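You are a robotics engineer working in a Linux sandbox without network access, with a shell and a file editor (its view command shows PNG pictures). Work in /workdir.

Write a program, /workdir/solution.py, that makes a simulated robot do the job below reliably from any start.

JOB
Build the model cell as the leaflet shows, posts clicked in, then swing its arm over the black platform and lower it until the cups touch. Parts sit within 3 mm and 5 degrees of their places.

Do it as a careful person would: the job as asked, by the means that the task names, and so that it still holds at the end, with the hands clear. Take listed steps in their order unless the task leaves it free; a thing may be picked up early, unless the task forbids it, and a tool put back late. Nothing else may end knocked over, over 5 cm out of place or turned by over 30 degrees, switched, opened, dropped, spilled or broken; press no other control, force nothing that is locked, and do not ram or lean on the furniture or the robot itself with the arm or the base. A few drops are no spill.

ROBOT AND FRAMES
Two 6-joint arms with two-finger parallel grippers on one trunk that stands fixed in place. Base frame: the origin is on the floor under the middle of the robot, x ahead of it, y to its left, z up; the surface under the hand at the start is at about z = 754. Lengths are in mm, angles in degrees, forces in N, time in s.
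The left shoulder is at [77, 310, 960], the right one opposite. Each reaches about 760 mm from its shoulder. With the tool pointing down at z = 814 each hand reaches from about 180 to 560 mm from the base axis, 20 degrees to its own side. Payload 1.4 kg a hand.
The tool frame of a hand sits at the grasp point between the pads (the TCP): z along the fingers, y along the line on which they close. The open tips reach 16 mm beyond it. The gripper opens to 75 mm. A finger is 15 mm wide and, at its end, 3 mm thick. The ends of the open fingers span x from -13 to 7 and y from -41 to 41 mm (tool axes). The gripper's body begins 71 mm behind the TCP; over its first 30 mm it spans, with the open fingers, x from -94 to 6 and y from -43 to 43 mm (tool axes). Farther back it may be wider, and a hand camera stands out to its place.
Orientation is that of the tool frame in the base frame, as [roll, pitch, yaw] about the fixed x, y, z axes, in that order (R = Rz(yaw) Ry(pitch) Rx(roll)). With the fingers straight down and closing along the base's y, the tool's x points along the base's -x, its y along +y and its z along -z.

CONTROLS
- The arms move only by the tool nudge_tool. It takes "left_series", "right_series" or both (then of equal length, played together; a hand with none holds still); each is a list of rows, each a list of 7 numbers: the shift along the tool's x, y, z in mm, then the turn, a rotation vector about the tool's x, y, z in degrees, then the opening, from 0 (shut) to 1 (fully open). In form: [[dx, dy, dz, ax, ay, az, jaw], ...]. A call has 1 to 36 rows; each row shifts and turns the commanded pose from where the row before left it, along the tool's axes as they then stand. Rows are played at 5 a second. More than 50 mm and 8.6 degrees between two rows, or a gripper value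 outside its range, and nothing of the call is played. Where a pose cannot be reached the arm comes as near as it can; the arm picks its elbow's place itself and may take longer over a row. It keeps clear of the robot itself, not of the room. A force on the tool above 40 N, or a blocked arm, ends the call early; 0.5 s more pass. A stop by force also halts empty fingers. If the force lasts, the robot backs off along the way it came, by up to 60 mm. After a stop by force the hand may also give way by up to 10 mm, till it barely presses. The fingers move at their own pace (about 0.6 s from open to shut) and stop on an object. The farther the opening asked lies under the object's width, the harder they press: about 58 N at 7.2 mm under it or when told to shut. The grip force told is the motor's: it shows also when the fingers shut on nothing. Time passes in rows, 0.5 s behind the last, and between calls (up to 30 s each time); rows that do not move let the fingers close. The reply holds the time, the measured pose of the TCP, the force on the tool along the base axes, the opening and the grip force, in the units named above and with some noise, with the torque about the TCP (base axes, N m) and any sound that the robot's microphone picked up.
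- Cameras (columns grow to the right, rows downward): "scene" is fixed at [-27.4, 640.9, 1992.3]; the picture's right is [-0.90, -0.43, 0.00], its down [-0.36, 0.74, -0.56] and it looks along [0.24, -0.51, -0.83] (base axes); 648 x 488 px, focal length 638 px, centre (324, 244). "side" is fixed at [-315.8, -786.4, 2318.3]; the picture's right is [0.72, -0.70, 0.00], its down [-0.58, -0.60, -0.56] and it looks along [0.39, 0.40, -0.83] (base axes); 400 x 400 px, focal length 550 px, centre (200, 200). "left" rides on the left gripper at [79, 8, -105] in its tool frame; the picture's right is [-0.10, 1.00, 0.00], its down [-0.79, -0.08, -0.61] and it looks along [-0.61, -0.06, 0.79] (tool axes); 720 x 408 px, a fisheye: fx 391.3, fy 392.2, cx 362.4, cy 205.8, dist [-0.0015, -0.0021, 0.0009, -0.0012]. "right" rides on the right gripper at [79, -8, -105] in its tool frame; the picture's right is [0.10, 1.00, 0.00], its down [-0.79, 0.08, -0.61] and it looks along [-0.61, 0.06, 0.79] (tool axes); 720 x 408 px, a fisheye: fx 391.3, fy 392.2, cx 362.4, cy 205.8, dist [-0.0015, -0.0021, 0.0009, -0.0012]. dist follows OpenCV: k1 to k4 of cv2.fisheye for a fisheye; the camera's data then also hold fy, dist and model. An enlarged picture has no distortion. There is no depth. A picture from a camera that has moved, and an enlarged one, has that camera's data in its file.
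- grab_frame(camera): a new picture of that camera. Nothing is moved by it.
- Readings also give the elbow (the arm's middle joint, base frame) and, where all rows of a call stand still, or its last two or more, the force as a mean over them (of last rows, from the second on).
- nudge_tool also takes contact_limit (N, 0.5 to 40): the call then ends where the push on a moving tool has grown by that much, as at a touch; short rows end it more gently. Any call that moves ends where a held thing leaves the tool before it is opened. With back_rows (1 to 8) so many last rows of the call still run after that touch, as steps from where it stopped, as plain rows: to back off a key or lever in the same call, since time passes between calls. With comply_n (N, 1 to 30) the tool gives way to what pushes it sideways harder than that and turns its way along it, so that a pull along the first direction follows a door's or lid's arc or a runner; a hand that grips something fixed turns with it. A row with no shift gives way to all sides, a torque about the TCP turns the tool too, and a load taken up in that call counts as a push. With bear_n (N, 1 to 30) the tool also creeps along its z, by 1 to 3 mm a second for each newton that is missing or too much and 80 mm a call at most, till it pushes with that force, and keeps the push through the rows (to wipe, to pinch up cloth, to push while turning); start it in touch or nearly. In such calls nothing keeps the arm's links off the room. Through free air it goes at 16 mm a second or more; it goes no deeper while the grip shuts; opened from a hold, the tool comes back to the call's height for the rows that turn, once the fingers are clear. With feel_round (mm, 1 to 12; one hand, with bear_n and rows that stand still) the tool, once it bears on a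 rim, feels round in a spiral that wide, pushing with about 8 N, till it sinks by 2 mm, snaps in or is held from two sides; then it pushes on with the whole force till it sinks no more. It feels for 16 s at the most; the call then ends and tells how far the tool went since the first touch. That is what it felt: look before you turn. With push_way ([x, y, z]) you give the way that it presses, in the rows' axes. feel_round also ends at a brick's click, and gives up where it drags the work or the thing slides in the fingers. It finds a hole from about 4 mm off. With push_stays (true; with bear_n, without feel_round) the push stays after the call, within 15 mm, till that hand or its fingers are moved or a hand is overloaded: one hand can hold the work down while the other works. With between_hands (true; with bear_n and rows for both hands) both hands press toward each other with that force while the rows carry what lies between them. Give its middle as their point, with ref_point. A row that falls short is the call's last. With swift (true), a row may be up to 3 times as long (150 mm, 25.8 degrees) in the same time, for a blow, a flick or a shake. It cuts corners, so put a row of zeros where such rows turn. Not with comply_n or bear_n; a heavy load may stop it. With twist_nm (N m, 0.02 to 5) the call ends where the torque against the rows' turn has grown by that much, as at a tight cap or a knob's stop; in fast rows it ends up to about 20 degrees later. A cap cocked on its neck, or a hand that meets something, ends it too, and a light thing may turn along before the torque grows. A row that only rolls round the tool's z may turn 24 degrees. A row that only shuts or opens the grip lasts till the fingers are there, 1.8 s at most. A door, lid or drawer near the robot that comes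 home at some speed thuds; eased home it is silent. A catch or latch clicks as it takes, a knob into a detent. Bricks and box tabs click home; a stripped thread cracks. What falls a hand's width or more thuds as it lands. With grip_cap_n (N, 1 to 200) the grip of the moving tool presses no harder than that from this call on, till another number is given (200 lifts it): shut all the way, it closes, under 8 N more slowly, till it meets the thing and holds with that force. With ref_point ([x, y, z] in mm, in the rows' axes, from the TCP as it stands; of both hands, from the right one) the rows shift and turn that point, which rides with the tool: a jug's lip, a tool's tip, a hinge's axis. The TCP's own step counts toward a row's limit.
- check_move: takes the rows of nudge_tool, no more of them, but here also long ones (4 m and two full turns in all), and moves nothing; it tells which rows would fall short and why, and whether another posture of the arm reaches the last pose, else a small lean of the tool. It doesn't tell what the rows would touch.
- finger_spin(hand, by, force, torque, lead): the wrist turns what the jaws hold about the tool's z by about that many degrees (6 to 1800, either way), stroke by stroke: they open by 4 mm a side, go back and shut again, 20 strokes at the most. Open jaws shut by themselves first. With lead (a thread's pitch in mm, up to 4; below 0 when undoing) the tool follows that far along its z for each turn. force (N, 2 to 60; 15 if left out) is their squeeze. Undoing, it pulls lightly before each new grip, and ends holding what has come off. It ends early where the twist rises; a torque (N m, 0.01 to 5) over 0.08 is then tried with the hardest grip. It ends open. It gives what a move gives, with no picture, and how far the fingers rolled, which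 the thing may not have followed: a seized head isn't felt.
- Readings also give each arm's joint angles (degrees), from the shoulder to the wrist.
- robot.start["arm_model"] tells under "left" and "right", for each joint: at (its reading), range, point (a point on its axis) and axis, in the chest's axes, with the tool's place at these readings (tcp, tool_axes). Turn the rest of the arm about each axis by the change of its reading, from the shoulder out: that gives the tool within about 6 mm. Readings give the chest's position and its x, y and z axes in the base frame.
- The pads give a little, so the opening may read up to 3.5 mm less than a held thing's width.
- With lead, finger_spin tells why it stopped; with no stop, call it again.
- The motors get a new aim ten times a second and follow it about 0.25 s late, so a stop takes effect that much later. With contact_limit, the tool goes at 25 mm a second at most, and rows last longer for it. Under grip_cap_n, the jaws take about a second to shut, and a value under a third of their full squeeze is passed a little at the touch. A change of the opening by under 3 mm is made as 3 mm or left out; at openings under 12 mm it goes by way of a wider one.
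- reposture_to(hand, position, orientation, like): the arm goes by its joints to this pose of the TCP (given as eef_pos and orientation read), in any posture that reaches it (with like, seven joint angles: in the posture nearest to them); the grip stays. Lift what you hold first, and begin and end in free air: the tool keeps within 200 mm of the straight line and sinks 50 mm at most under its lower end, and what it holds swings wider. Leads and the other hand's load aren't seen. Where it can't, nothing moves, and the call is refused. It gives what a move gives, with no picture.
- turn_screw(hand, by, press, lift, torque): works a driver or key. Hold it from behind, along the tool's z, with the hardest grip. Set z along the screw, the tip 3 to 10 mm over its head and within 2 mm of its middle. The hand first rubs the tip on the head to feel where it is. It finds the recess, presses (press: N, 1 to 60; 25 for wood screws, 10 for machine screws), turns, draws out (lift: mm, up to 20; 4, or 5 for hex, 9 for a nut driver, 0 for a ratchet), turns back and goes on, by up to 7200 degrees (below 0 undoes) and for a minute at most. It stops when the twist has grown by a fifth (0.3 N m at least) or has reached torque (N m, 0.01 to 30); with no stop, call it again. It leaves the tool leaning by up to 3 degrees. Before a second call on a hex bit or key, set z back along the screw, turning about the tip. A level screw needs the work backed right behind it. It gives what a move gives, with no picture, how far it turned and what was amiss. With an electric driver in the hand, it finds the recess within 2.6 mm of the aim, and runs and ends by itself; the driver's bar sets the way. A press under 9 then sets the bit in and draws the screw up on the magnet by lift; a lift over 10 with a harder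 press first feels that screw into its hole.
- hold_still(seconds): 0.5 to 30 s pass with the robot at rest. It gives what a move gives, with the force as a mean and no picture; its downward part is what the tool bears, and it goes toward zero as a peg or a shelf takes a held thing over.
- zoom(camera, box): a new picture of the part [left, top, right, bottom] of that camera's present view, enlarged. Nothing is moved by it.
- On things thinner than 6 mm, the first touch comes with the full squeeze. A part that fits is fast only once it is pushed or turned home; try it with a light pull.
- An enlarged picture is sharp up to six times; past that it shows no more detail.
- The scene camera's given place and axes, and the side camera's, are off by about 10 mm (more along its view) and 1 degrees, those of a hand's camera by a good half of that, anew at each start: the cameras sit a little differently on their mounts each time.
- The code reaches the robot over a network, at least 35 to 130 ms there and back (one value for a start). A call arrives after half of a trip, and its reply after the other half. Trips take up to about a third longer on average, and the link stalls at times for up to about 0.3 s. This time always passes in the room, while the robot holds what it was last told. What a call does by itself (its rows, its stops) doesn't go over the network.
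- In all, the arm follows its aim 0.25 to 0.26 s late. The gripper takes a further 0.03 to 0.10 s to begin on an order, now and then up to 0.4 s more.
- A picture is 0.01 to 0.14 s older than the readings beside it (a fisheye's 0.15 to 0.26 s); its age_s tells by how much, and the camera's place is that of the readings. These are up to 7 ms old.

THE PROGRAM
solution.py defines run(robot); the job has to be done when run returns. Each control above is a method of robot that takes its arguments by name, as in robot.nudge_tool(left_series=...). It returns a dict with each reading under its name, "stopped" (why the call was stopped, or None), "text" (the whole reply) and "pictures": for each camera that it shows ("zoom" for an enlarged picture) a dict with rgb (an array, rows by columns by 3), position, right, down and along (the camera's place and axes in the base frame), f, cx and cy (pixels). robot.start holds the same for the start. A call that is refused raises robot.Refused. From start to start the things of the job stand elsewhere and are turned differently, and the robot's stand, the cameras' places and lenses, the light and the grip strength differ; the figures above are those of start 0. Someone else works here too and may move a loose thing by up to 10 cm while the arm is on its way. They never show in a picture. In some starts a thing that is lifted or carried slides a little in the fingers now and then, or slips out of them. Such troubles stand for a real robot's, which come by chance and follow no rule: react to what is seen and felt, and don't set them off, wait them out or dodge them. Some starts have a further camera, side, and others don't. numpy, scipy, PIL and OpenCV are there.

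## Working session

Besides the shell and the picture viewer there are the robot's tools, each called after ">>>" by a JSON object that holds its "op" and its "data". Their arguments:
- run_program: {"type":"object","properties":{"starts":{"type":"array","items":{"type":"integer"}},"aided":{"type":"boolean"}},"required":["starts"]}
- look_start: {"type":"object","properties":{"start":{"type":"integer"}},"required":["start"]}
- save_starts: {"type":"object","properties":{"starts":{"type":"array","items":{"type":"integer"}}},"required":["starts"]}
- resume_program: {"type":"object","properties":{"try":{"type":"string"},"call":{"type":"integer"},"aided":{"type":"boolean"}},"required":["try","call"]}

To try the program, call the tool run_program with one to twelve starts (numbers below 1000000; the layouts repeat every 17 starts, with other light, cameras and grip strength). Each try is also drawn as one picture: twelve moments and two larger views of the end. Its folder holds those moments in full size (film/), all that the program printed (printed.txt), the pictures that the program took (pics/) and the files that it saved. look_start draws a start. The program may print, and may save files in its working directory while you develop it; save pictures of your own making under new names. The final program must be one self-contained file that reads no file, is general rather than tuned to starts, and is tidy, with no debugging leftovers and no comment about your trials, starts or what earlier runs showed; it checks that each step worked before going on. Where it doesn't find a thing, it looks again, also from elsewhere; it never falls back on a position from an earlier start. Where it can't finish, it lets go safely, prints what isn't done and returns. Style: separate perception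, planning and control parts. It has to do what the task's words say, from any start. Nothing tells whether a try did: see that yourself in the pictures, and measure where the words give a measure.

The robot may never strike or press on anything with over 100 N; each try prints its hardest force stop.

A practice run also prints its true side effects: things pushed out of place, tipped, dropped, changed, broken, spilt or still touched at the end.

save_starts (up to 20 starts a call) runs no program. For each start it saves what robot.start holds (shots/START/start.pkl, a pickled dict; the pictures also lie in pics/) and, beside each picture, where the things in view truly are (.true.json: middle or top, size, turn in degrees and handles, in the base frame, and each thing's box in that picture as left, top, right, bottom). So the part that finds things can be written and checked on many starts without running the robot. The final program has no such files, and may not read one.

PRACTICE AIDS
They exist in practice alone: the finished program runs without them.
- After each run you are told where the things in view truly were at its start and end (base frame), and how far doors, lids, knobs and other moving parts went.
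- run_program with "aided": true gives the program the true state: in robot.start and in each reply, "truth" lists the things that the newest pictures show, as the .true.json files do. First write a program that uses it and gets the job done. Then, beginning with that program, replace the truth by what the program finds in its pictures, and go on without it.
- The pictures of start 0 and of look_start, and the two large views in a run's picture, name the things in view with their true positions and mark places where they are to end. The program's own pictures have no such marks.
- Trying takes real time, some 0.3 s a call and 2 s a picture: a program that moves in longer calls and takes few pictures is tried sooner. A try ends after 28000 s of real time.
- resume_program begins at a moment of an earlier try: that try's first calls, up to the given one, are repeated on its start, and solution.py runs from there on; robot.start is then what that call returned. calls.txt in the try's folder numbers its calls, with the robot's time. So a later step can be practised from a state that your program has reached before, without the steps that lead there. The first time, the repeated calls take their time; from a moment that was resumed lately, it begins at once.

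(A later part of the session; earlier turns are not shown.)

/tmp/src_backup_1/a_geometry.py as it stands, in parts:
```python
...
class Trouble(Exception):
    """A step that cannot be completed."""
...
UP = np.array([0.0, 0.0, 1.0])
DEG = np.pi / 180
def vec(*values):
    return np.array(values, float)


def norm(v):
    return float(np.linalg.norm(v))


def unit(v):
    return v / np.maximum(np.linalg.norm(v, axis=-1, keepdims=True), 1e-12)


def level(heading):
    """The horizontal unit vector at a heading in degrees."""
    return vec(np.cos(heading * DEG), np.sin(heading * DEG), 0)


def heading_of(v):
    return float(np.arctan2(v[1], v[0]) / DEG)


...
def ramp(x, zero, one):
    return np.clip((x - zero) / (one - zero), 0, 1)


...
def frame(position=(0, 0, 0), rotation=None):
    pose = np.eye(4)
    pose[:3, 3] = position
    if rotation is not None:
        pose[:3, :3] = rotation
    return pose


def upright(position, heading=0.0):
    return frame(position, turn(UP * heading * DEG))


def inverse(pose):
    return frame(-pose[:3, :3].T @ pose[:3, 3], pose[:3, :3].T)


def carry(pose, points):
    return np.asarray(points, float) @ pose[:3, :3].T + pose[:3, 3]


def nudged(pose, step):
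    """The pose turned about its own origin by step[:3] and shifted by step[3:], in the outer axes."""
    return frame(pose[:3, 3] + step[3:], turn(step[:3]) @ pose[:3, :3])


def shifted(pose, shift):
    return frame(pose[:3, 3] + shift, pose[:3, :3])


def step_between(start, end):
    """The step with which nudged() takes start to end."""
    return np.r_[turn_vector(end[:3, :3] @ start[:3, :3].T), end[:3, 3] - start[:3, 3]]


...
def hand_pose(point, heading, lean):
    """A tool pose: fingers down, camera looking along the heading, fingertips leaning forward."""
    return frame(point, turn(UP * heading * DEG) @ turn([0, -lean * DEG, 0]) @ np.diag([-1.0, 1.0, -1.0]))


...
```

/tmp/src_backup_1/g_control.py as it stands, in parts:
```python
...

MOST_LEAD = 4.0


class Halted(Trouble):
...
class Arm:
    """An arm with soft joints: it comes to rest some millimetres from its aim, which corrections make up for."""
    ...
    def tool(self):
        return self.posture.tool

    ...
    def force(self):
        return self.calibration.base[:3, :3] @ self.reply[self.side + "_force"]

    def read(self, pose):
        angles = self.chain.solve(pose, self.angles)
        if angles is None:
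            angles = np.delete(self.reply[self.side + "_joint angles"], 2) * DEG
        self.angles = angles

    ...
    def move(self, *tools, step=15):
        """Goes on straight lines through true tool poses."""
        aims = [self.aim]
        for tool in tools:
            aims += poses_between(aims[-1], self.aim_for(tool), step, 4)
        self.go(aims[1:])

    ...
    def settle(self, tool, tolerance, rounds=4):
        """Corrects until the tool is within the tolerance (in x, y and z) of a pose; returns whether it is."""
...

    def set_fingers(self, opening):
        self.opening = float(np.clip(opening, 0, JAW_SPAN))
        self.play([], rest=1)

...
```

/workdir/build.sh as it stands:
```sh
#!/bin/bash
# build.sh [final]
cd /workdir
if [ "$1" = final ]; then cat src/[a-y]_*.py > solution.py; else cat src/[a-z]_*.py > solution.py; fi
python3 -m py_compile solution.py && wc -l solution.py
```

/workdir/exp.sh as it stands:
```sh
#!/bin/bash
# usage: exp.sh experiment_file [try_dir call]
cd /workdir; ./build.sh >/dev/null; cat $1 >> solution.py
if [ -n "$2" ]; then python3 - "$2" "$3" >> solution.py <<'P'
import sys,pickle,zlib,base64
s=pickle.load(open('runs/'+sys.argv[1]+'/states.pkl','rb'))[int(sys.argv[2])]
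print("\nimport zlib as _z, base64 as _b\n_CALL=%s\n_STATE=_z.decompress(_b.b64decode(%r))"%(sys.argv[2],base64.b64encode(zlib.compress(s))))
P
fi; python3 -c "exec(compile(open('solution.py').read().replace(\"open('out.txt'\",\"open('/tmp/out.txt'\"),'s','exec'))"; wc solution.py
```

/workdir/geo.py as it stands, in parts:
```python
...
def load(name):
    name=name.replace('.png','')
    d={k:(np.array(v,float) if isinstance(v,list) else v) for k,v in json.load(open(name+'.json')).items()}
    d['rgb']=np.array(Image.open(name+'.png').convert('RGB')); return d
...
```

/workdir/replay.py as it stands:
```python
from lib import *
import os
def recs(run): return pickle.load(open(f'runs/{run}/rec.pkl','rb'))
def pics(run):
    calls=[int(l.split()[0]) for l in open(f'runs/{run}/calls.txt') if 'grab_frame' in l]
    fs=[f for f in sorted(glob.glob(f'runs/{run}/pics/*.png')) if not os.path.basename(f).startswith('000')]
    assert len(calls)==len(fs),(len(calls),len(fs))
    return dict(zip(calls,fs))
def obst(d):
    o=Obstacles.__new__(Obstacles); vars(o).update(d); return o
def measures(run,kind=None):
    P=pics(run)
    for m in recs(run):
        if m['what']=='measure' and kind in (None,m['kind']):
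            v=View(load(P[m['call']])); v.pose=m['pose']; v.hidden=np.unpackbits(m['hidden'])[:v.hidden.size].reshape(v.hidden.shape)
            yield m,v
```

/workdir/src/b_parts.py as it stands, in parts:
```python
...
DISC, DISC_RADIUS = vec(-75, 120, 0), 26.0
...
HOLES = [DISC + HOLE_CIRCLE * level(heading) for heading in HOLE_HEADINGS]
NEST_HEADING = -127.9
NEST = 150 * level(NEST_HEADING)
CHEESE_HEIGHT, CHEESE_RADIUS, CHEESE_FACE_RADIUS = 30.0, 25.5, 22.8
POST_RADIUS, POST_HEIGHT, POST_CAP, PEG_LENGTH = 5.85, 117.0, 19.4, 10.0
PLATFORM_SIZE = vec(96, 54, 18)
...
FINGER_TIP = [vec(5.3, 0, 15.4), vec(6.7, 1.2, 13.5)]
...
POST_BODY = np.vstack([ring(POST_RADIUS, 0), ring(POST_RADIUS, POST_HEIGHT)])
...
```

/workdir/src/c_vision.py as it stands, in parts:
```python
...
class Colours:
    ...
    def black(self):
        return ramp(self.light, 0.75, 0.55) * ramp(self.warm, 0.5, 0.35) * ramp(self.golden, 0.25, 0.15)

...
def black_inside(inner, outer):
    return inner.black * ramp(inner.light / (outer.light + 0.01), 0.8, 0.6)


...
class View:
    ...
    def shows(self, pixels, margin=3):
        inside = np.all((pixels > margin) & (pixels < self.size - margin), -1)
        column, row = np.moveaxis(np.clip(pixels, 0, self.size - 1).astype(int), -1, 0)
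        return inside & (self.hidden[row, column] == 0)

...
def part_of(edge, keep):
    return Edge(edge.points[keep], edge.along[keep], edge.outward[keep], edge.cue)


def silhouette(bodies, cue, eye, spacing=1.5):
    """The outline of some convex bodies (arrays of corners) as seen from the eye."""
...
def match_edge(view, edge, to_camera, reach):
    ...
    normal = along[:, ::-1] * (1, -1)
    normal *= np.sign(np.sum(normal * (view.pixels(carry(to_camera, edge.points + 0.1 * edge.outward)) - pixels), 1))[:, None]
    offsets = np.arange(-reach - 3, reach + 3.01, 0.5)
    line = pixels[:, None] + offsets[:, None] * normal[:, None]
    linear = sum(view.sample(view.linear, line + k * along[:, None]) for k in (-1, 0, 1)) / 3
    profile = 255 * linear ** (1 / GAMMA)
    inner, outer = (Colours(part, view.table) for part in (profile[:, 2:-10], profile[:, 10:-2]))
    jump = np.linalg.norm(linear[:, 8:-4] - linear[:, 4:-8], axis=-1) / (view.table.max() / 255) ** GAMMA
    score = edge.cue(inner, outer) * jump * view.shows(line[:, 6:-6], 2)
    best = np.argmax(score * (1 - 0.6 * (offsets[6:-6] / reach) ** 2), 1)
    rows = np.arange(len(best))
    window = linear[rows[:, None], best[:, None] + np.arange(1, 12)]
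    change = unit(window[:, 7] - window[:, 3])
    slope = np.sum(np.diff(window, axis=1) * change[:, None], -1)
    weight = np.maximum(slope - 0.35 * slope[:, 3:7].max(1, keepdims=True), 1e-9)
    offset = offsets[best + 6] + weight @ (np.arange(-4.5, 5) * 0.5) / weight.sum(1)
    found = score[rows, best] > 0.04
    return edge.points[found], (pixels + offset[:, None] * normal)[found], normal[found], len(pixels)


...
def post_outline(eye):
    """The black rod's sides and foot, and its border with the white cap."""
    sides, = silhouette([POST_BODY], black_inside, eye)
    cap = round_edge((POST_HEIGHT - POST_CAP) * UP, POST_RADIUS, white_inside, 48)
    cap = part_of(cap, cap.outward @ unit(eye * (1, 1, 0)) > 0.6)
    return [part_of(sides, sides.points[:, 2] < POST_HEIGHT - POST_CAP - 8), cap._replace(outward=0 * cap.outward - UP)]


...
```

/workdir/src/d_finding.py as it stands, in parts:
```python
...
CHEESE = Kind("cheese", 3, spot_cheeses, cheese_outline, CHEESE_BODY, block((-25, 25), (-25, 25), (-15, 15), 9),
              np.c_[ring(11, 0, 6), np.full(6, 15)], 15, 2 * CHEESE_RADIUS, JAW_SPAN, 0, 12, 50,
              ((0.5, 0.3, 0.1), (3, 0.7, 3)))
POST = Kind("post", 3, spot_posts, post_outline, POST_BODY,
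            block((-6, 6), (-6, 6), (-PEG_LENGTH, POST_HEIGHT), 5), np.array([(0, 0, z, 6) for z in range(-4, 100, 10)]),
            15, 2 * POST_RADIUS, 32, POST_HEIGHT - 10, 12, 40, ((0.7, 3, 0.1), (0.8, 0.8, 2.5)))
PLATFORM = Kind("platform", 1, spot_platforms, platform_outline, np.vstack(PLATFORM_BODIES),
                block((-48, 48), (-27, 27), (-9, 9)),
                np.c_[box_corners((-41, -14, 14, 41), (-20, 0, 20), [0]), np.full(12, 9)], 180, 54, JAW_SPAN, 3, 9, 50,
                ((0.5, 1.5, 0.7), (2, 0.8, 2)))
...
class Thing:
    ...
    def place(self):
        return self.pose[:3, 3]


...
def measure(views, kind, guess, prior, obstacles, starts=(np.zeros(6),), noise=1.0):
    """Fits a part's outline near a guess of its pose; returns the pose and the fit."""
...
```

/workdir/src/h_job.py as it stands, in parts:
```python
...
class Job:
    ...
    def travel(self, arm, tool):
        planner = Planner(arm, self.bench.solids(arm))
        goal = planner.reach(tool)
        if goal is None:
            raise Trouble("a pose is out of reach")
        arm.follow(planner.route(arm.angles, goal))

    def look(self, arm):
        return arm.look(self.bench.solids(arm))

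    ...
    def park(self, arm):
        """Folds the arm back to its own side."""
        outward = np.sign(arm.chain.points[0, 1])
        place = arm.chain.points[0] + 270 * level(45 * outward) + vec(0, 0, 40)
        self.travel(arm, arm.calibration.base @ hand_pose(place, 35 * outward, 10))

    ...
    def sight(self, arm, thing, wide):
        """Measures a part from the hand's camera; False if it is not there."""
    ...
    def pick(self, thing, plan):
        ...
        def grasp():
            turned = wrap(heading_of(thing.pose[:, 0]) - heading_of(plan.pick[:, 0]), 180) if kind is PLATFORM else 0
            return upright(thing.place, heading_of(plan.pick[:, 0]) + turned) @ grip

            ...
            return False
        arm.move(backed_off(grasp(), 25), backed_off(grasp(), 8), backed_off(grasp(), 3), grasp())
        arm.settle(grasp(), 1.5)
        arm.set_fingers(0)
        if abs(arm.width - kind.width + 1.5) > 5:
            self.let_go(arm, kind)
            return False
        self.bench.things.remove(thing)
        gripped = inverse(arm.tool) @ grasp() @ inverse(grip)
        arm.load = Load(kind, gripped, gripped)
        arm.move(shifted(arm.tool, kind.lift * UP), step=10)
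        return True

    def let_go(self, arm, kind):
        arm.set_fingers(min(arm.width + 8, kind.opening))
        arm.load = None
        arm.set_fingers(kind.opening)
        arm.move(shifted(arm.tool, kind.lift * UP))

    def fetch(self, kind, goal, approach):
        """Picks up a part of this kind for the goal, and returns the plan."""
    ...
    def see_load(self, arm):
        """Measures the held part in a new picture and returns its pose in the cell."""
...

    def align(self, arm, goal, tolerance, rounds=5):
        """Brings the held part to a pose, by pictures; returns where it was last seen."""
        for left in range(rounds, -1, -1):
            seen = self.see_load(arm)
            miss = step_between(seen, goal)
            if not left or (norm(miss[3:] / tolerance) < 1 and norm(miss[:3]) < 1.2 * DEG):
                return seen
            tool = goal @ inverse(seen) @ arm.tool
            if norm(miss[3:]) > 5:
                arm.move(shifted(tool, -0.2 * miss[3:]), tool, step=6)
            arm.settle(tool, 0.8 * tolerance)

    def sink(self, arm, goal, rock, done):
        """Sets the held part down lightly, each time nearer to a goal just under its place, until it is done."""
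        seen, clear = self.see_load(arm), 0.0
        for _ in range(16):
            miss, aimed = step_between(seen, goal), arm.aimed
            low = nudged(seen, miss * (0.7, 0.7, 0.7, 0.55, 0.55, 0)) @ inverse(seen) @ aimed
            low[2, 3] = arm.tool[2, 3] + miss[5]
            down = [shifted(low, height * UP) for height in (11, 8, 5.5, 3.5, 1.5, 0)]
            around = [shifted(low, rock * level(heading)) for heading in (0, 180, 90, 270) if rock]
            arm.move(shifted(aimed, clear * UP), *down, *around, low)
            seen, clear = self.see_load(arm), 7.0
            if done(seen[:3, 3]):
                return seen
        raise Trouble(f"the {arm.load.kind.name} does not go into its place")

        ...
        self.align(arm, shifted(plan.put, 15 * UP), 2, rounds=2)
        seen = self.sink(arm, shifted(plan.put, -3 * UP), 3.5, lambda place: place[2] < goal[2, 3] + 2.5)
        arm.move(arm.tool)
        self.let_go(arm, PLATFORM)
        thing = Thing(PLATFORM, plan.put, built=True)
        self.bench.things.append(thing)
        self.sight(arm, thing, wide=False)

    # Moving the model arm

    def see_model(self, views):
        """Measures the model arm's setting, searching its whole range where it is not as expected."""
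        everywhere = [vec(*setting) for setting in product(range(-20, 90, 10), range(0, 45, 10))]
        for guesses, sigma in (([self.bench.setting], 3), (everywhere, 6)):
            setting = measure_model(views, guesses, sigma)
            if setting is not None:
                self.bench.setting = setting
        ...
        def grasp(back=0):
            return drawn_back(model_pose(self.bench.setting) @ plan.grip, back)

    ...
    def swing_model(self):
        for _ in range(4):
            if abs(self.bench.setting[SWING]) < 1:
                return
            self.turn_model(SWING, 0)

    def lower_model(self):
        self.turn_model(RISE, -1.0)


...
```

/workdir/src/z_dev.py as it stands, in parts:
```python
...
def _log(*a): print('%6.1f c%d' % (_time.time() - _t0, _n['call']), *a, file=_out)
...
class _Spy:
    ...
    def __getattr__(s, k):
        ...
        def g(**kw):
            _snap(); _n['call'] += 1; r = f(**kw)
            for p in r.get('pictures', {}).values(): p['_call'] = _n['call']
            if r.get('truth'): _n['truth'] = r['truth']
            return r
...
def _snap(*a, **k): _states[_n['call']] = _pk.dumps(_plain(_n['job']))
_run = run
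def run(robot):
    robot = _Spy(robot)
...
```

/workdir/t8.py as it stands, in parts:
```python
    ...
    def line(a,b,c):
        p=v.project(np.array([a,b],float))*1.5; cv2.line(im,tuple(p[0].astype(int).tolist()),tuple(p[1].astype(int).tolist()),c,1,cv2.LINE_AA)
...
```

```bash
cd /workdir && python3 - <<'P'
def sub(path, old, new):
    s=open(path).read(); assert old in s, (path, old); open(path,'w').write(s.replace(old,new,1))
C='src/c_vision.py'
sub(C,'''    return inner.black * ramp(inner.light / (outer.light + 0.01), 0.8, 0.6)
''','''    return inner.black * ramp(inner.light / (outer.light + 0.01), 0.85, 0.65)
''')
sub(C,'''        return ramp(self.light, 0.75, 0.55) * ramp(self.warm, 0.5, 0.35) * ramp(self.golden, 0.25, 0.15)''',
'''        tint = 0.2 * ramp(self.light, 0.45, 0.3)
        return ramp(self.light, 0.75, 0.55) * ramp(self.warm - tint, 0.5, 0.35) * ramp(self.golden - tint, 0.25, 0.15)''')
sub(C,'''    score = edge.cue(inner, outer) * jump * view.shows(line[:, 6:-6], 2)''','''    score = edge.cue(inner, outer) * np.sqrt(jump) * view.shows(line[:, 6:-6], 2)''')
sub(C,'score[rows, best] > 0.04','score[rows, best] > 0.13')
sub(C,'''    sides, = silhouette([POST_BODY], black_inside, eye)
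''','''    rim, = silhouette([POST_BODY], black_inside, eye, 0.6)
    heights = rim.points[:, 2]
    sides = (heights < POST_HEIGHT - POST_CAP - 8) & (np.arange(len(heights)) % 4 == 0)
''')
sub(C,'''part_of(sides, sides.points[:, 2] < POST_HEIGHT - POST_CAP - 8)''','part_of(rim, sides | (heights < 0.1))')
P
cat > t32.py <<'P'
from replay import *
import sys
K={k.name:k for k in (CHEESE,POST,PLATFORM)}
for m,v in measures(sys.argv[1],sys.argv[2] if len(sys.argv)>2 else None):
    pose,fit=measure([v],K[m['kind']],m['guess'],m['prior'],obst(m['obstacles']))
    print(m['call'],m['kind'],m['result'][:3,3].round(1),'->',pose[:3,3].round(1),(fit.x[:3]/DEG).round(1),fit.x[3:].round(1),'%.2f %d'%(fit.share,fit.count))
P
python3 t32.py 019_start2
```

```text
22 cheese [-119.3  337.8    2.1] -> [-119.3  337.8    2.1] [ 0.  0. -0.] [-3.3 -2.2  1.1] 0.88 120
22 cheese [-119.3  337.8    2.1] -> [-119.3  337.8    2.1] [ 0.  0. -0.] [-3.3  1.8  1.1] 0.88 120
24 cheese [-119.4  337.8    2.2] -> [-119.4  337.8    2.2] [ 0. -0. -0.] [-0.  -0.   0.1] 0.92 129
30 cheese [-74.9 120.   40.4] -> [-74.9 120.   40.4] [-0. -0. -0.] [ 0.   0.4 -0.3] 0.79 110
33 cheese [-75.4 118.9  24.4] -> [-75.4 119.   24.4] [-0.1 -0.1 -0. ] [-0.2  0.2 -0.1] 0.84 117
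34 cheese [-75.4 118.9  24.4] -> [-75.3 119.   24.4] [-0.1 -0.  -0. ] [-0.1  0.3 -0.1] 0.84 117
36 cheese [-75.8 119.6  15.9] -> [-75.8 119.6  15.9] [-0.1 -0.  -0. ] [-0.   0.4 -0.2] 0.81 113
38 cheese [-74.7 119.4  15.9] -> [-74.7 119.5  15.9] [-0. -0. -0.] [-0.1  0.3 -0.2] 0.84 117
42 cheese [-74.8 119.2  16.3] -> [-74.8 119.2  16.3] [-0.  0. -0.] [-0.1 -0.2  1.3] 0.92 129
44 cheese [126.7 271.1   1.9] -> [126.7 271.1   1.9] [ 0. -0.  0.] [-1.3 -0.9  0.9] 0.94 130
44 cheese [126.7 271.    1.8] -> [126.7 271.    1.8] [ 0. -0.  0.] [2.7 7.  0.8] 0.94 130
46 cheese [126.8 272.3   2.3] -> [126.8 272.3   2.3] [ 0.  0. -0.] [0.1 1.2 0.5] 0.94 130
52 cheese [-72.3 120.1  66.3] -> [-72.3 120.2  66.4] [0.  0.2 0. ] [ 0.1 -1.5 -1.1] 0.72 98
54 cheese [-74.3 121.2  56.4] -> [-74.3 121.2  56.4] [ 0.   0.2 -0. ] [ 0.2 -1.2 -0.9] 0.70 96
55 cheese [-74.3 121.3  56.4] -> [-74.3 121.3  56.5] [ 0.   0.2 -0. ] [ 0.2 -1.1 -0.9] 0.66 91
57 cheese [-73.9 119.8  46.3] -> [-73.9 119.9  46.3] [ 0.   0.2 -0. ] [ 0.2 -1.4 -1. ] 0.61 84
59 cheese [-74.6 120.2  46.2] -> [-74.6 120.4  46.2] [ 0.   0.2 -0. ] [ 0.2 -1.3 -1. ] 0.61 83
63 cheese [-74.6 120.7  46.2] -> [-74.6 120.7  46.2] [-0.  0. -0.] [-0.   0.5  1.2] 0.85 92
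65 cheese [-209.8  391.1    2.3] -> [-209.8  391.1    2.4] [ 0.  0. -0.] [-1.8  7.1  1.4] 0.94 113
65 cheese [-209.8  391.1    2.3] -> [-209.8  391.1    2.3] [ 0.  0. -0.] [-1.8  3.1  1.3] 0.94 113
67 cheese [-209.6  391.     3.6] -> [-209.6  391.     3.6] [0. 0. 0.] [ 0.2 -0.1  1.3] 0.94 120
73 cheese [-72.3 121.7 100. ] -> [-72.3 121.7 100. ] [-0.1 -0.  -0. ] [-0.7  0.   0. ] 0.61 80
77 cheese [-75.3 119.5  85.9] -> [-75.3 119.5  85.8] [-0. -0. -0.] [-0.9  0.   0.3] 0.62 81
78 cheese [-75.4 119.4  85.9] -> [-75.3 119.4  85.8] [-0. -0. -0.] [-0.9  0.   0.3] 0.60 78
80 cheese [-73.8 117.5  76.5] -> [-73.7 117.4  76.4] [-0.1 -0.  -0. ] [-0.8  0.   0.1] 0.63 82
82 cheese [-76.1 118.9  76.8] -> [-76.1 118.9  76.8] [-0. -0. -0.] [-0.9  0.1  0.3] 0.61 80
84 cheese [-75.6 118.6  76.6] -> [-75.5 118.6  76.6] [-0. -0.  0.] [-0.8  0.   0.2] 0.60 79
86 cheese [-74.7 118.8  76.5] -> [-74.6 118.8  76.4] [-0.1 -0.   0. ] [-0.8  0.   0.1] 0.61 80
88 cheese [-74.4 118.8  76.5] -> [-74.3 118.8  76.3] [-0.1 -0.   0. ] [-0.7  0.   0. ] 0.60 79
90 cheese [-74.3 119.9  76.7] -> [-74.3 119.9  76.7] [-0. -0. -0.] [-0.9  0.   0.3] 0.55 72
94 cheese [-73.8 119.7  76.5] -> [-73.8 119.7  76.5] [-0.  0.  0.] [ 0.5 -0.2  1.5] 0.69 88
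96 post [ 45.  246.7   0.1] -> [ 45.  246.8   0.2] [0. 0. 0.] [ 1.  -1.2  0.2] 1.00 119
96 post [ 45.  246.8   0.3] -> [ 45.  246.8   0.3] [0. 0. 0.] [-3.  -9.2  0.3] 1.00 119
98 post [ 45.4 246.7   0.6] -> [ 45.4 246.7   0.6] [ 0.  0. -0.] [ 0.4 -0.   0.5] 1.00 118
104 post [-26.4 117.6  29.7] -> [-26.1 117.7  29.8] [ 0.2 -0.1  0. ] [-0.2  1.  -0.2] 0.66 80
107 post [-46.3 114.4  15.9] -> [-38.  118.3  16. ] [-0.   0.1 -0. ] [-0.6  0.5 -0.3] 0.60 73
108 post [-46.2 114.4  15.9] -> [-38.  118.4  16. ] [-0.   0.1 -0. ] [-0.6  0.5 -0.3] 0.62 75
110 post [-34.5 121.5   9.5] -> [-34.3 121.8   9.7] [ 0.2 -0.   0. ] [-0.4  0.5 -0.6] 0.78 94
112 post [-47.2 116.1   9.1] -> [-38.9 120.2   9.8] [ 0.3 -0.   0. ] [-0.3  0.8 -0.3] 0.68 82
114 post [-35.4 122.2   9.5] -> [-35.3 122.5   9.7] [ 0.1 -0.   0. ] [-0.5  0.4 -0.6] 0.79 95
116 post [-47.7 115.9   9.4] -> [-39.1 120.1   9.8] [ 0.1 -0.   0. ] [-0.4  0.6 -0.3] 0.64 77
118 post [-36.4 124.7   9.6] -> [-36.3 124.8   9.8] [-0.  -0.1 -0. ] [-0.4  0.4 -0.5] 0.81 98
120 post [-47.8 115.8   9.3] -> [-39.3 120.1   9.9] [ 0.2 -0.   0. ] [-0.3  0.8 -0.3] 0.60 73
122 post [-37.4 124.4   9.6] -> [-37.3 124.7   9.8] [-0.  -0.1 -0. ] [-0.4  0.4 -0.5] 0.83 101
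124 post [-38.7 119.4   9.7] -> [-38.7 120.5   9.7] [ 0.1 -0.1  0. ] [-0.3  0.5 -0.4] 0.64 78
126 post [-41.8 120.1   2.1] -> [-41.7 120.4   2.3] [0. 0. 0.] [-0.5  0.2 -0.5] 0.73 88
135 post [ 45.2 294.8   0.5] -> [ 45.2 294.8   0.5] [ 0.  0. -0.] [ 1.2 -1.2  0.5] 0.99 116
135 post [ 45.2 294.8   0.5] -> [ 45.2 294.8   0.5] [ 0.  0. -0.] [-2.8 -5.2  0.5] 0.99 116
137 post [ 45.3 295.1   1.3] -> [ 45.3 295.1   1.2] [ 0.  0. -0.] [0.  0.4 0.8] 1.00 117
143 post [-101.9  163.1   25.8] -> [-101.8  162.8   25.4] [ 0.5 -0.  -0. ] [-0.3  1.7 -1.7] 0.86 102
145 post [-92.2 151.1  17.9] -> [-92.  150.7  17.6] [ 0.4 -0.2  0. ] [-0.1  1.5 -1.7] 0.87 103
146 post [-92.2 151.2  18. ] -> [-92.  150.8  17.6] [ 0.4 -0.2  0. ] [-0.1  1.6 -1.6] 0.87 103
148 post [-91.5 150.4   9. ] -> [-91.6 150.3   8.7] [ 0.6 -0.   0. ] [-0.3  1.8 -1.9] 0.90 106
150 post [-91.5 148.2   2.3] -> [-91.4 148.    2.1] [ 0.6 -0.2 -0. ] [-0.   1.7 -1.9] 0.91 106
```

```bash
cd /workdir && cat > e6.py <<'P'

def experiment(job):
    arm = job.arms[0]
    seen = job.see_load(arm)
    seated = upright(seen[:3, 3] * (1, 1, 0) + 2 * UP, heading_of(seen[:, 0])) @ inverse(seen) @ arm.tool
    for lead in range(20, 100, 8):
        low = shifted(seated, -lead * UP)
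        arm.move(low, step=5)
        if arm.snapped: break
        s = job.see_load(arm)
        if arm.tool[2, 3] < seated[2, 3] - 9: break
    job.see_load(arm)
    arm.move(shifted(seated, (arm.tool[2, 3] - seated[2, 3]) * UP), step=10)
    job.see_load(arm)
P
./exp.sh e6.py 019_start2 150
```

```text
  1789  10103 112289 solution.py
```

>>> {"op": "resume_program", "data": {"try": "019_start2", "call": 150}}

```text
start 2: the program ran to its end; ended at 292 s after 23 calls; force stops 0; side effects: cell post is still touched; picture: runs/020_start2/film.png
truly, at the start (base frame, mm): model platform middle [299.0, -465.0, 749.0], turned -131.0 degrees; model cheese middle [571.0, 146.0, 755.0], turned -88.0 degrees; model cheese middle [326.0, 212.0, 755.0], turned 40.0 degrees; model cheese middle [236.0, 265.0, 755.0], turned -63.0 degrees; magazine post middle [490.0, 218.0, 808.0], turned -90.0 degrees; magazine post middle [490.0, 170.0, 808.0], turned -90.0 degrees; magazine post middle [490.0, 122.0, 808.0], turned -90.0 degrees; model arm middle [458.0, -146.0, 907.0], turned to 35.0 degrees (shut -6.0, open 40.0); model arm turret middle [446.0, -115.0, 803.0], turned to 70.0 degrees (shut -25.0, open 85.0); model cell leaflet middle [709.0, -128.0, 873.0], turned -103.0 degrees
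truly, at the end (base frame, mm): model platform middle [299.0, -465.0, 749.0], turned -131.0 degrees; model cheese middle [370.0, -6.0, 799.0], turned -88.0 degrees; model cheese middle [371.0, -5.0, 769.0], turned 115.0 degrees; model cheese middle [371.0, -6.0, 829.0], turned -4.0 degrees; magazine post middle [490.0, 218.0, 808.0], turned -90.0 degrees; magazine post middle [353.0, 24.0, 809.0], turned -74.0 degrees; magazine post middle [403.0, -5.0, 809.0], turned -135.0 degrees; model arm turret middle [446.0, -115.0, 803.0], turned to 70.0 degrees (shut -25.0, open 85.0); model arm middle [458.0, -146.0, 907.0], turned to 35.0 degrees (shut -6.0, open 40.0); model cell leaflet middle [709.0, -128.0, 873.0], turned -103.0 degrees
truly, parts that move: model arm turns from -6 (shut) to 40 (open) degrees: 35 at the start, 35 to 35 on the way, 35 at the end; model arm turret turns from -25 (shut) to 85 (open) degrees: 70 at the start, 70 to 70 on the way, 70 at the end
```

```bash
cd /workdir && cat $(ls -d runs/020*)/out.txt | cut -c1-170
```

```text
 280.4 c151   plate sh 0.89 n 167 rot [-0.    0.01  0.01] tcp [-0.4 -0.   0.2]
 280.4 c151   measure post [-91.4 148.    2. ] h-59.9 tilt [ 0.  -0.1] x [ 0.6 -0.2 -0. ] [ 0.   1.7 -1.9] sh 0.91 n 106
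 283.3 c152    play l 1  p[-94.  151.9 114.1] h-60 l1 err [-0.8  0.3 20.1] r0.2 F [ 1. -0. -0.] w 10.7
 284.3 c153   plate sh 0.90 n 169 rot [-0.    0.01  0.01] tcp [-0.4 -0.   0.2]
 284.3 c153   measure post [-91.4 148.    2. ] h-59.9 tilt [ 0. -0.] x [ 0.6 -0.2 -0. ] [ 0.   1.7 -1.9] sh 0.91 n 106
 286.4 c154    play l 2  p[-93.8 152.5 112.6] h-60 l1 err [-0.5  1.  26.6] r0.2 F [ 1. -1.  4.] w 10.7
 287.3 c155   plate sh 0.87 n 163 rot [ 0.   -0.01 -0.01] tcp [-0.4 -0.1  0.5]
 287.4 c155   measure post [-91.4 148.    1. ] h-59.9 tilt [-0.2  0.2] x [ 0.6 -0.2  0. ] [ 0.   1.7 -1.9] sh 0.90 n 106
 290.3 c156    play l 2  p[-93.8 152.6 112.1] h-60 l1 err [-0.4  1.2 34.1] r0.3 F [ 2. -3.  9.] w 10.7
 291.2 c157   plate sh 0.87 n 163 rot [-0.04 -0.04 -0.04] tcp [-0.5 -0.3  1. ]
 291.3 c157   measure post [-91.3 147.9   0.8] h-59.9 tilt [-0.3  0.2] x [ 0.6 -0.2  0. ] [ 0.1  1.7 -2. ] sh 0.90 n 106
 293.4 c158    play l 2  p[-94.2 153.3 111.8] h-60 l1 err [-0.8  2.  41.9] r0.8 F [ 2. -4.  9.] w 10.7
 294.4 c159   plate sh 0.86 n 161 rot [ 0.03 -0.01 -0.06] tcp [-0.7 -0.2  0.8]
 294.4 c159   measure post [-91.2 147.9   0.5] h-59.9 tilt [-0.7  0.5] x [ 0.6 -0.2  0. ] [ 0.1  1.7 -1.9] sh 0.90 n 106
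 297.3 c160    play l 2  p[-95.3 153.  111.1] h-60 l2 err [-1.7  1.9 49.2] r1.0 F [-1. -0. 13.] w 10.7
 298.5 c161   plate sh 0.86 n 161 rot [-0.05 -0.11  0.01] tcp [-0.2  0.2  1.7]
 298.5 c161   measure post [-91.2 147.9   0.7] h-60.0 tilt [-0.9  0.7] x [ 0.6 -0.2  0. ] [ 0.1  1.7 -1.9] sh 0.90 n 106
 301.4 c162    play l 2  p[-95.1 153.1 110.7] h-60 l2 err [-1.5  2.  56.7] r1.0 F [ 1. -1. 15.] w 10.7
 302.3 c163   plate sh 0.86 n 160 rot [-0.07 -0.12 -0.03] tcp [-0.5  0.2  2. ]
 302.4 c163   measure post [-91.2 147.9   0.6] h-60.0 tilt [-1.   0.7] x [ 0.6 -0.3  0. ] [ 0.1  1.7 -1.9] sh 0.90 n 106
 305.8 c164    play l 2  p[-95.8 153.3 110. ] h-60 l2 err [-2.1  2.4 64.1] r1.3 F [-1. -0. 18.] w 10.7
 306.8 c165   plate sh 0.85 n 160 rot [-0.06 -0.16 -0.02] tcp [-0.4  0.5  2.3]
 306.8 c165   measure post [-91.2 147.9   0.6] h-60.0 tilt [-1.2  1. ] x [ 0.6 -0.2  0. ] [ 0.1  1.7 -1.9] sh 0.90 n 106
 309.2 c166    play l 2  p[-95.7 153.3 109.5] h-60 l2 err [-2.   2.5 71.6] r1.3 F [-1. -0. 22.] w 10.7
 310.1 c167   plate sh 0.84 n 158 rot [-0.12 -0.22 -0.02] tcp [-0.3  0.3  2.9]
 310.2 c167   measure post [-91.2 147.9   0.3] h-60.0 tilt [-1.3  1. ] x [ 0.6 -0.3  0. ] [ 0.1  1.8 -1.9] sh 0.90 n 106
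 313.6 c168    play l 2  p[-96.3 153.4 109.1] h-60 l2 err [-2.5  2.7 79.3] r1.5 F [-1.  1. 25.] w 10.7
 314.6 c169   plate sh 0.84 n 158 rot [-0.12 -0.23  0.01] tcp [-0.2  0.7  3.1]
 314.6 c169   measure post [-91.2 147.9   0.2] h-60.0 tilt [-1.5  1.1] x [ 0.7 -0.3  0. ] [ 0.1  1.8 -1.9] sh 0.90 n 106
 317.9 c170    play l 2  p[-96.6 153.3 107.5] h-60 l2 err [-2.7  2.6 85.7] r1.8 F [-3.  1. 28.] w 10.7 heard: snap
 318.9 c171   plate sh 0.85 n 160 rot [-0.15 -0.23  0.02] tcp [-0.3  0.8  3.5]
 318.9 c171   measure post [-91.5 148.2  -0.6] h-60.0 tilt [-1.4  1. ] x [0.9 0.  0. ] [-0.3  2.2 -1.9] sh 0.90 n 106
 324.5 c172    play l 9  p[-93.8 153.3 113.1] h-60 l1 err [-0.7  1.4  5.1] r0.2 F [-2.  4. -9.] w 10.7
 325.4 c173   plate sh 0.87 n 163 rot [-0.15 -0.02 -0.05] tcp [ 0.4 -1.6 -0.6]
 325.5 c173   measure post [-91.4 148.4   0.3] h-60.1 tilt [ 0.4 -0.4] x [ 1.1 -0.  -0. ] [-0.3  2.7 -1.9] sh 0.90 n 95
 325.5 c173 end
```

```bash
cd /workdir && python3 - <<'P'
def sub(path, old, new):
    s=open(path).read(); assert old in s, (path, old); open(path,'w').write(s.replace(old,new,1))
Z='src/z_dev.py'
sub(Z,"            _snap(); _n['call'] += 1;","            _n['call'] in _states or _snap(); _n['call'] += 1;")
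sub(Z,"_run = run\n","_pl = Arm.play\ndef _play(s, *a, **k): _snap(); return _pl(s, *a, **k)\nArm.play = _play\n_run = run\n")
P
cat > e6.py <<'P'

def experiment(job):
    arm = job.arms[0]
    seen = job.see_load(arm)
    seated = upright(seen[:3, 3] * (1, 1, 0) + 2 * UP, heading_of(seen[:, 0])) @ inverse(seen) @ arm.tool
    aside = vec(0, 0, 0)
    for lead in range(16, 80, 6):
        low = shifted(seated, -lead * UP + aside)
        arm.move(low, step=5)
        if arm.snapped: break
        arm.move(*[shifted(low, 5 * level(h)) for h in (0, 90, 180, 270, 0)], low)
        if arm.snapped: break
        s = job.see_load(arm)
        aside -= 107 * s[:3, 2] * (1, 1, 0)
        if arm.tool[2, 3] < seated[2, 3] - 9: break
    job.see_load(arm)
    arm.move(shifted(seated, -2 * UP), step=10)
    job.see_load(arm)
P
./exp.sh e6.py 019_start2 149
```

```text
  1796  10151 112633 solution.py
```

>>> {"op": "resume_program", "data": {"try": "019_start2", "call": 149}}

```text
start 2: the program ran to its end; ended at 314 s after 33 calls; force stops 0; side effects: cell post is still touched; picture: runs/021_start2/film.png
truly, at the start (base frame, mm): model platform middle [299.0, -465.0, 749.0], turned -131.0 degrees; model cheese middle [571.0, 146.0, 755.0], turned -88.0 degrees; model cheese middle [326.0, 212.0, 755.0], turned 40.0 degrees; model cheese middle [236.0, 265.0, 755.0], turned -63.0 degrees; magazine post middle [490.0, 218.0, 808.0], turned -90.0 degrees; magazine post middle [490.0, 170.0, 808.0], turned -90.0 degrees; magazine post middle [490.0, 122.0, 808.0], turned -90.0 degrees; model arm middle [458.0, -146.0, 907.0], turned to 35.0 degrees (shut -6.0, open 40.0); model arm turret middle [446.0, -115.0, 803.0], turned to 70.0 degrees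 (shut -25.0, open 85.0); model cell leaflet middle [709.0, -128.0, 873.0], turned -103.0 degrees
truly, at the end (base frame, mm): model platform middle [299.0, -465.0, 749.0], turned -131.0 degrees; model cheese middle [370.0, -6.0, 799.0], turned -88.0 degrees; model cheese middle [371.0, -5.0, 769.0], turned 115.0 degrees; model cheese middle [371.0, -6.0, 829.0], turned -4.0 degrees; magazine post middle [490.0, 218.0, 808.0], turned -90.0 degrees; magazine post middle [353.0, 24.0, 809.0], turned -74.0 degrees; magazine post middle [403.0, -5.0, 809.0], turned -135.0 degrees; model arm turret middle [446.0, -115.0, 803.0], turned to 70.0 degrees (shut -25.0, open 85.0); model arm middle [458.0, -146.0, 907.0], turned to 35.0 degrees (shut -6.0, open 40.0); model cell leaflet middle [709.0, -128.0, 873.0], turned -103.0 degrees
truly, parts that move: model arm turns from -6 (shut) to 40 (open) degrees: 35 at the start, 35 to 35 on the way, 35 at the end; model arm turret turns from -25 (shut) to 85 (open) degrees: 70 at the start, 70 to 70 on the way, 70 at the end
```

```bash
cd /workdir && cat $(ls -d runs/021*)/out.txt | grep -v plate | cut -c1-170
```

```text
 370.1 c150   measure post [-91.4 148.    2. ] h-59.9 tilt [ 0. -0.] x [ 0.6 -0.2 -0. ] [-0.   1.7 -1.9] sh 0.91 n 106
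 374.5 c151    play l 4  p[-93.9 151.9 112. ] h-60 l1 err [-0.5  0.1 14. ] r0.2 F [ 1. -2.  8.] w 10.7
 379.3 c152    play l 6  p[-93.8 152.  112.1] h-60 l1 err [-0.4  0.2 14.1] r0.2 F [ 1. -1.  7.] w 10.7
 380.5 c153   measure post [-91.2 147.9   0.9] h-59.9 tilt [-0.3  0.2] x [ 0.6 -0.2  0. ] [ 0.1  1.7 -1.9] sh 0.90 n 106
 384.3 c154    play l 2  p[-93.7 152.  111.7] h-60 l1 err [-0.9  0.6 19.7] r0.2 F [ 1. -2. 11.] w 10.7
 389.4 c155    play l 6  p[-93.9 152.  111.8] h-60 l1 err [-1.1  0.5 19.8] r0.3 F [ 1. -1.  8.] w 10.7
 390.8 c156   measure post [-91.1 147.9   0.8] h-60.0 tilt [-0.4  0.1] x [ 0.6 -0.2  0. ] [ 0.1  1.7 -1.9] sh 0.91 n 106
 393.8 c157    play l 2  p[-93.9 152.  111.5] h-60 l1 err [-1.8  0.8 25.5] r0.3 F [ 1. -1. 12.] w 10.7
 398.8 c158    play l 6  p[-93.9 152.4 111.5] h-60 l1 err [-1.8  1.2 25.5] r0.4 F [-0. -0. 11.] w 10.7
 400.0 c159   measure post [-91.1 147.9   0.7] h-59.9 tilt [-0.5  0.2] x [ 0.7 -0.3  0. ] [ 0.1  1.8 -1.9] sh 0.91 n 106
 403.7 c160    play l 2  p[-94.  152.2 111. ] h-60 l1 err [-2.9  1.5 31. ] r0.4 F [-1.  1. 12.] w 10.7
 409.2 c161    play l 6  p[-93.9 152.1 111.1] h-60 l1 err [-2.8  1.4 31.1] r0.3 F [-0. -0. 13.] w 10.7
 410.4 c162   measure post [-91.2 147.9   0.8] h-59.9 tilt [-0.4  0.2] x [ 0.6 -0.2  0. ] [ 0.1  1.8 -1.8] sh 0.91 n 105
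 413.4 c163    play l 2  p[-94.3 151.7 110.8] h-60 l1 err [-3.9  1.6 36.8] r0.3 F [-1. -1. 16.] w 10.7
 418.0 c164    play l 6  p[-93.9 152.2 110.8] h-60 l1 err [-3.5  2.1 36.8] r0.4 F [-1. -0. 15.] w 10.7
 419.2 c165   measure post [-91.1 147.9   0.7] h-59.9 tilt [-0.5  0.3] x [ 0.7 -0.2  0. ] [ 0.1  1.9 -1.8] sh 0.90 n 104
 422.3 c166    play l 2  p[-93.8 152.2 110.5] h-60 l1 err [-4.3  2.7 42.5] r0.4 F [-2.  0. 18.] w 10.7
 426.7 c167    play l 6  p[-93.4 152.  110.2] h-60 l1 err [-3.9  2.5 42.2] r0.2 F [-1.  0. 17.] w 10.7
 428.0 c168   measure post [-91.1 147.9   0.6] h-59.9 tilt [-0.3  0.2] x [ 0.7 -0.2  0. ] [ 0.   1.9 -1.9] sh 0.90 n 102
 431.0 c169    play l 2  p[-93.3 152.  109.8] h-60 l1 err [-4.2  2.9 47.8] r0.2 F [-1.  1. 20.] w 10.7
 435.7 c170    play l 6  p[-93.6 152.  109.7] h-60 l1 err [-4.5  2.9 47.7] r0.3 F [-2.  0. 19.] w 10.7
 436.8 c171   measure post [-91.1 147.9   0.5] h-59.9 tilt [-0.4  0.2] x [ 0.7 -0.2  0. ] [-0.   2.  -1.8] sh 0.90 n 102
 440.1 c172    play l 2  p[-93.5 151.9 109.6] h-60 l1 err [-5.2  3.3 53.6] r0.3 F [-3.  1. 22.] w 10.7
 445.9 c173    play l 6  p[-93.2 152.  109.6] h-60 l1 err [-4.8  3.4 53.6] r0.3 F [-2.  1. 22.] w 10.7
 447.0 c174   measure post [-91.  147.8   0.4] h-59.9 tilt [-0.4  0.2] x [ 0.8 -0.2  0. ] [-0.1  2.  -1.9] sh 0.90 n 100
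 450.5 c175    play l 2  p[-93.3 151.8 109.2] h-60 l1 err [-5.6  3.6 59.2] r0.3 F [-2.  2. 23.] w 10.7
 456.3 c176    play l 6  p[-93.4 151.3 109. ] h-60 l1 err [-5.7  3.1 59. ] r0.2 F [-2.  1. 25.] w 10.7
 457.5 c177   measure post [-91.1 147.8   0.2] h-59.9 tilt [-0.2  0. ] x [0.8 0.  0. ] [-0.3  2.2 -1.9] sh 0.89 n 93
 460.4 c178    play l 2  p[-93.2 151.5 108.6] h-60 l1 err [-5.9  3.3 64.7] r0.4 F [-3.  0. 26.] w 10.7
 464.9 c179    play l 6  p[-93.2 151.6 107.7] h-60 l1 err [-5.9  3.4 63.8] r0.4 F [-2.  1. 27.] w 11.1 heard: snap
 465.9 c180   measure post [-91.4 148.1  -0.6] h-59.9 tilt [-0.  -0.1] x [1.1 0.2 0. ] [-0.7  2.7 -1.7] sh 0.91 n 95
 471.5 c181    play l 7  p[-94.3 151.9 112. ] h-60 l1 err [-1.1 -0.2 -0. ] r0.3 F [-4.  4. -2.] w 10.7
 472.8 c182   measure post [-91.5 148.3  -0. ] h-59.9 tilt [ 0.2 -0.3] x [ 1.2  0.2 -0. ] [-0.7  2.8 -1.8] sh 0.90 n 95
 472.8 c182 end
```

```bash
cd /workdir && python3 - <<'P'
H='src/h_job.py'
s=open(H).read()
a=s.index('    def sink'); b=s.index('    # Moving the model arm')
s=s[:a]+'''    def sink(self, arm, see, goal, rock, done):
        """Sets what is seen down lightly, each time nearer to a goal just under its place, until it is done."""
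        seen, clear = see(arm), 0.0
        for _ in range(16):
            miss, aimed = step_between(seen, goal), arm.aimed
            low = nudged(seen, miss * (0.7, 0.7, 0.7, 0.55, 0.55, 0)) @ inverse(seen) @ aimed
            low[2, 3] = arm.tool[2, 3] + miss[5]
            down = [shifted(low, height * UP) for height in (11, 8, 5.5, 3.5, 1.5, 0)]
            around = [shifted(low, rock * level(heading)) for heading in (0, 180, 90, 270) if rock]
            arm.move(shifted(aimed, clear * UP), *down, *around, low)
            seen, clear = see(arm), 7.0
            if done(seen[:3, 3]):
                return seen
        raise Trouble("a part does not go into its place")

    def stack_cheese(self, layer):
        goal = frame(DISC + (layer + 0.5) * CHEESE_HEIGHT * UP)
        plan = self.fetch(CHEESE, goal, 30 * UP)
        arm = plan.arm
        self.travel(arm, shifted(plan.put, 25 * UP) @ inverse(arm.load.pose))
        self.align(arm, shifted(plan.put, 10 * UP))
        seen = self.sink(arm, self.see_load, shifted(plan.put, -1.5 * UP), 0, lambda place: norm((place - DISC)[:2]) < 1)
        self.let_go(arm, CHEESE)
        thing = Thing(CHEESE, upright(seen[:3, 3] * (1, 1, 0) + goal[2, 3] * UP), built=True)
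        self.bench.things.append(thing)
        self.sight(arm, thing, wide=False)

    def press_cap(self, arm, post, lean):
        """Presses a post that stands in its hole with the shut fingertips; returns whether it clicked."""
        tip = inverse(hand_pose((0, 0, 0), 0, lean) @ frame((np.clip(0.4 * lean, -4, 4), 0, -FINGER_TIP[0][2])))
        cap = shifted(post, (POST_HEIGHT + 1.5) * UP)

        def see_tip(arm):
            return self.look(arm).pose @ inverse(arm.calibration.mount) @ tip

        arm.move(shifted(cap, 12 * UP) @ inverse(tip))
        arm.set_fingers(0)
        self.sink(arm, see_tip, shifted(cap, -4 * UP), 0, lambda place: norm((place - cap[:3, 3])[:2]) < 1.3)
        clicked = arm.press()
        arm.move(shifted(arm.tool, 8 * UP), shifted(arm.tool, 25 * UP))
        return clicked

    def fit_post(self, hole):
        outward = unit(hole - DISC)
        approach = 30 * UP + 16 * outward
        plan = self.fetch(POST, frame(hole), approach)
        arm = plan.arm
        self.travel(arm, shifted(plan.put, approach) @ inverse(arm.load.pose))
        self.align(arm, shifted(plan.put, 17 * UP + 3.5 * outward))
        self.sink(arm, self.see_load, shifted(plan.put, 3 * UP), 3.5, lambda place: place[2] < 7.5)
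        clicked = arm.press()
        self.let_go(arm, POST)
        self.bench.things.append(Thing(POST, frame(hole), built=True))
        if not any(clicked or self.press_cap(arm, plan.put, plan.lean) for _ in range(2)):
            raise Trouble("a post does not click in")

    def seat_platform(self):
        goal = upright(NEST + PLATFORM_SIZE[2] / 2 * UP, NEST_HEADING + 90)
        plan = self.fetch(PLATFORM, goal, 30 * UP)
        arm = plan.arm
        self.travel(arm, shifted(plan.put, 30 * UP) @ inverse(arm.load.pose))
        self.align(arm, shifted(plan.put, 15 * UP))
        self.sink(arm, self.see_load, shifted(plan.put, -3 * UP), 3.5, lambda place: place[2] < goal[2, 3] + 2.5)
        arm.move(arm.tool)
        self.let_go(arm, PLATFORM)
        thing = Thing(PLATFORM, plan.put, built=True)
        self.bench.things.append(thing)
        self.sight(arm, thing, wide=False)

'''+s[b:]
a=s.index('    def align'); b=s.index('    def sink')
s=s[:a]+'''    def align(self, arm, goal):
        """Brings the held part near to a pose in free air."""
        tool = goal @ inverse(self.see_load(arm)) @ arm.tool
        arm.move(nudged(tool, 0.2 * step_between(tool, arm.tool)), tool, step=6)
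        arm.settle(tool, 3, rounds=1)

'''+s[b:]
old='''        gripped = inverse(arm.tool) @ grasp() @ inverse(grip)
'''
assert old in s
s=s.replace(old,'''        gripped = shifted(inverse(grip), carry(inverse(arm.tool), grasp()[:3, 3]) * (1, 0, 1))
''')
open(H,'w').write(s)
G='src/g_control.py'
s=open(G).read()
s=s.replace('''    def set_fingers''','''    def press(self):
        """Pushes straight down, harder step by step, and eases off; returns whether something clicked before it slid."""
        start, aim, unloaded = self.tool, shifted(self.aimed, -6 * UP), self.force[2]
        try:
            for count in range(16):
                height = self.tool[2, 3]
                aim = nudged(aim, step_between(self.tool, start) * (0.7, 0.7, 0.7, 0.7, 0.7, 0) - np.r_[0, 0, 0, 7 * UP])
                self.move(aim, step=7)
                if self.snapped or height - self.tool[2, 3] > (3.5 if count else 8) or self.force[2] > MOST_PUSH:
                    break
        except Halted:
            pass
        clicked = self.snapped
        self.move(shifted(start, min(self.tool[2, 3] - start[2, 3] + 0.1 * (self.force[2] - unloaded), -1) * UP), step=12)
        return clicked

    def set_fingers''')
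s=s.replace('MOST_LEAD = 4.0\n','MOST_LEAD = 4.0\nMOST_PUSH = 37.0\n')
open(G,'w').write(s)
P
cat > e6.py <<'P'

def experiment(job):
    arm = job.arms[0]
    seen = job.see_load(arm)
    job.let_go(arm, POST)
    job.bench.things.append(Thing(POST, frame(HOLES[1]), built=True))
    _log(job.press_cap(arm, upright(HOLES[1], -60), 0))
    job.fit_post(HOLES[2])
    job.seat_platform()
    job.swing_model()
    job.lower_model()
    for arm in job.arms:
        job.park(arm)
P
./exp.sh e6.py 019_start2 149
```

```text
  1808  10166 113096 solution.py
```

>>> {"op": "resume_program", "data": {"try": "019_start2", "call": 149}}

```text
start 2: the program ran to its end; ended at 475 s after 109 calls; force stops 0; side effects: none; picture: runs/022_start2/film.png
truly, at the start (base frame, mm): model platform middle [299.0, -465.0, 749.0], turned -131.0 degrees; model cheese middle [571.0, 146.0, 755.0], turned -88.0 degrees; model cheese middle [326.0, 212.0, 755.0], turned 40.0 degrees; model cheese middle [236.0, 265.0, 755.0], turned -63.0 degrees; magazine post middle [490.0, 218.0, 808.0], turned -90.0 degrees; magazine post middle [490.0, 170.0, 808.0], turned -90.0 degrees; magazine post middle [490.0, 122.0, 808.0], turned -90.0 degrees; model arm middle [458.0, -146.0, 907.0], turned to 35.0 degrees (shut -6.0, open 40.0); model arm turret middle [446.0, -115.0, 803.0], turned to 70.0 degrees (shut -25.0, open 85.0); model cell leaflet middle [709.0, -128.0, 873.0], turned -103.0 degrees
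truly, at the end (base frame, mm): model platform middle [353.0, -243.0, 763.0], turned -128.0 degrees; model cheese middle [370.0, -6.0, 799.0], turned -88.0 degrees; model cheese middle [371.0, -5.0, 769.0], turned 115.0 degrees; model cheese middle [371.0, -6.0, 829.0], turned -4.0 degrees; magazine post middle [353.0, -34.0, 809.0], turned -15.0 degrees; magazine post middle [353.0, 24.0, 809.0], turned -75.0 degrees; magazine post middle [403.0, -5.0, 809.0], turned -135.0 degrees; model arm middle [401.0, -184.0, 884.0], turned to 0.3 degrees (shut -6.0, open 40.0); model arm turret middle [454.0, -122.0, 803.0], turned to 1.0 degrees (shut -25.0, open 85.0)
truly, parts that move: model arm turns from -6 (shut) to 40 (open) degrees: 35 at the start, -0.1 to 35 on the way, 0.3 at the end; model arm turret turns from -25 (shut) to 85 (open) degrees: 70 at the start, -0.1 to 70 on the way, 1 at the end
```

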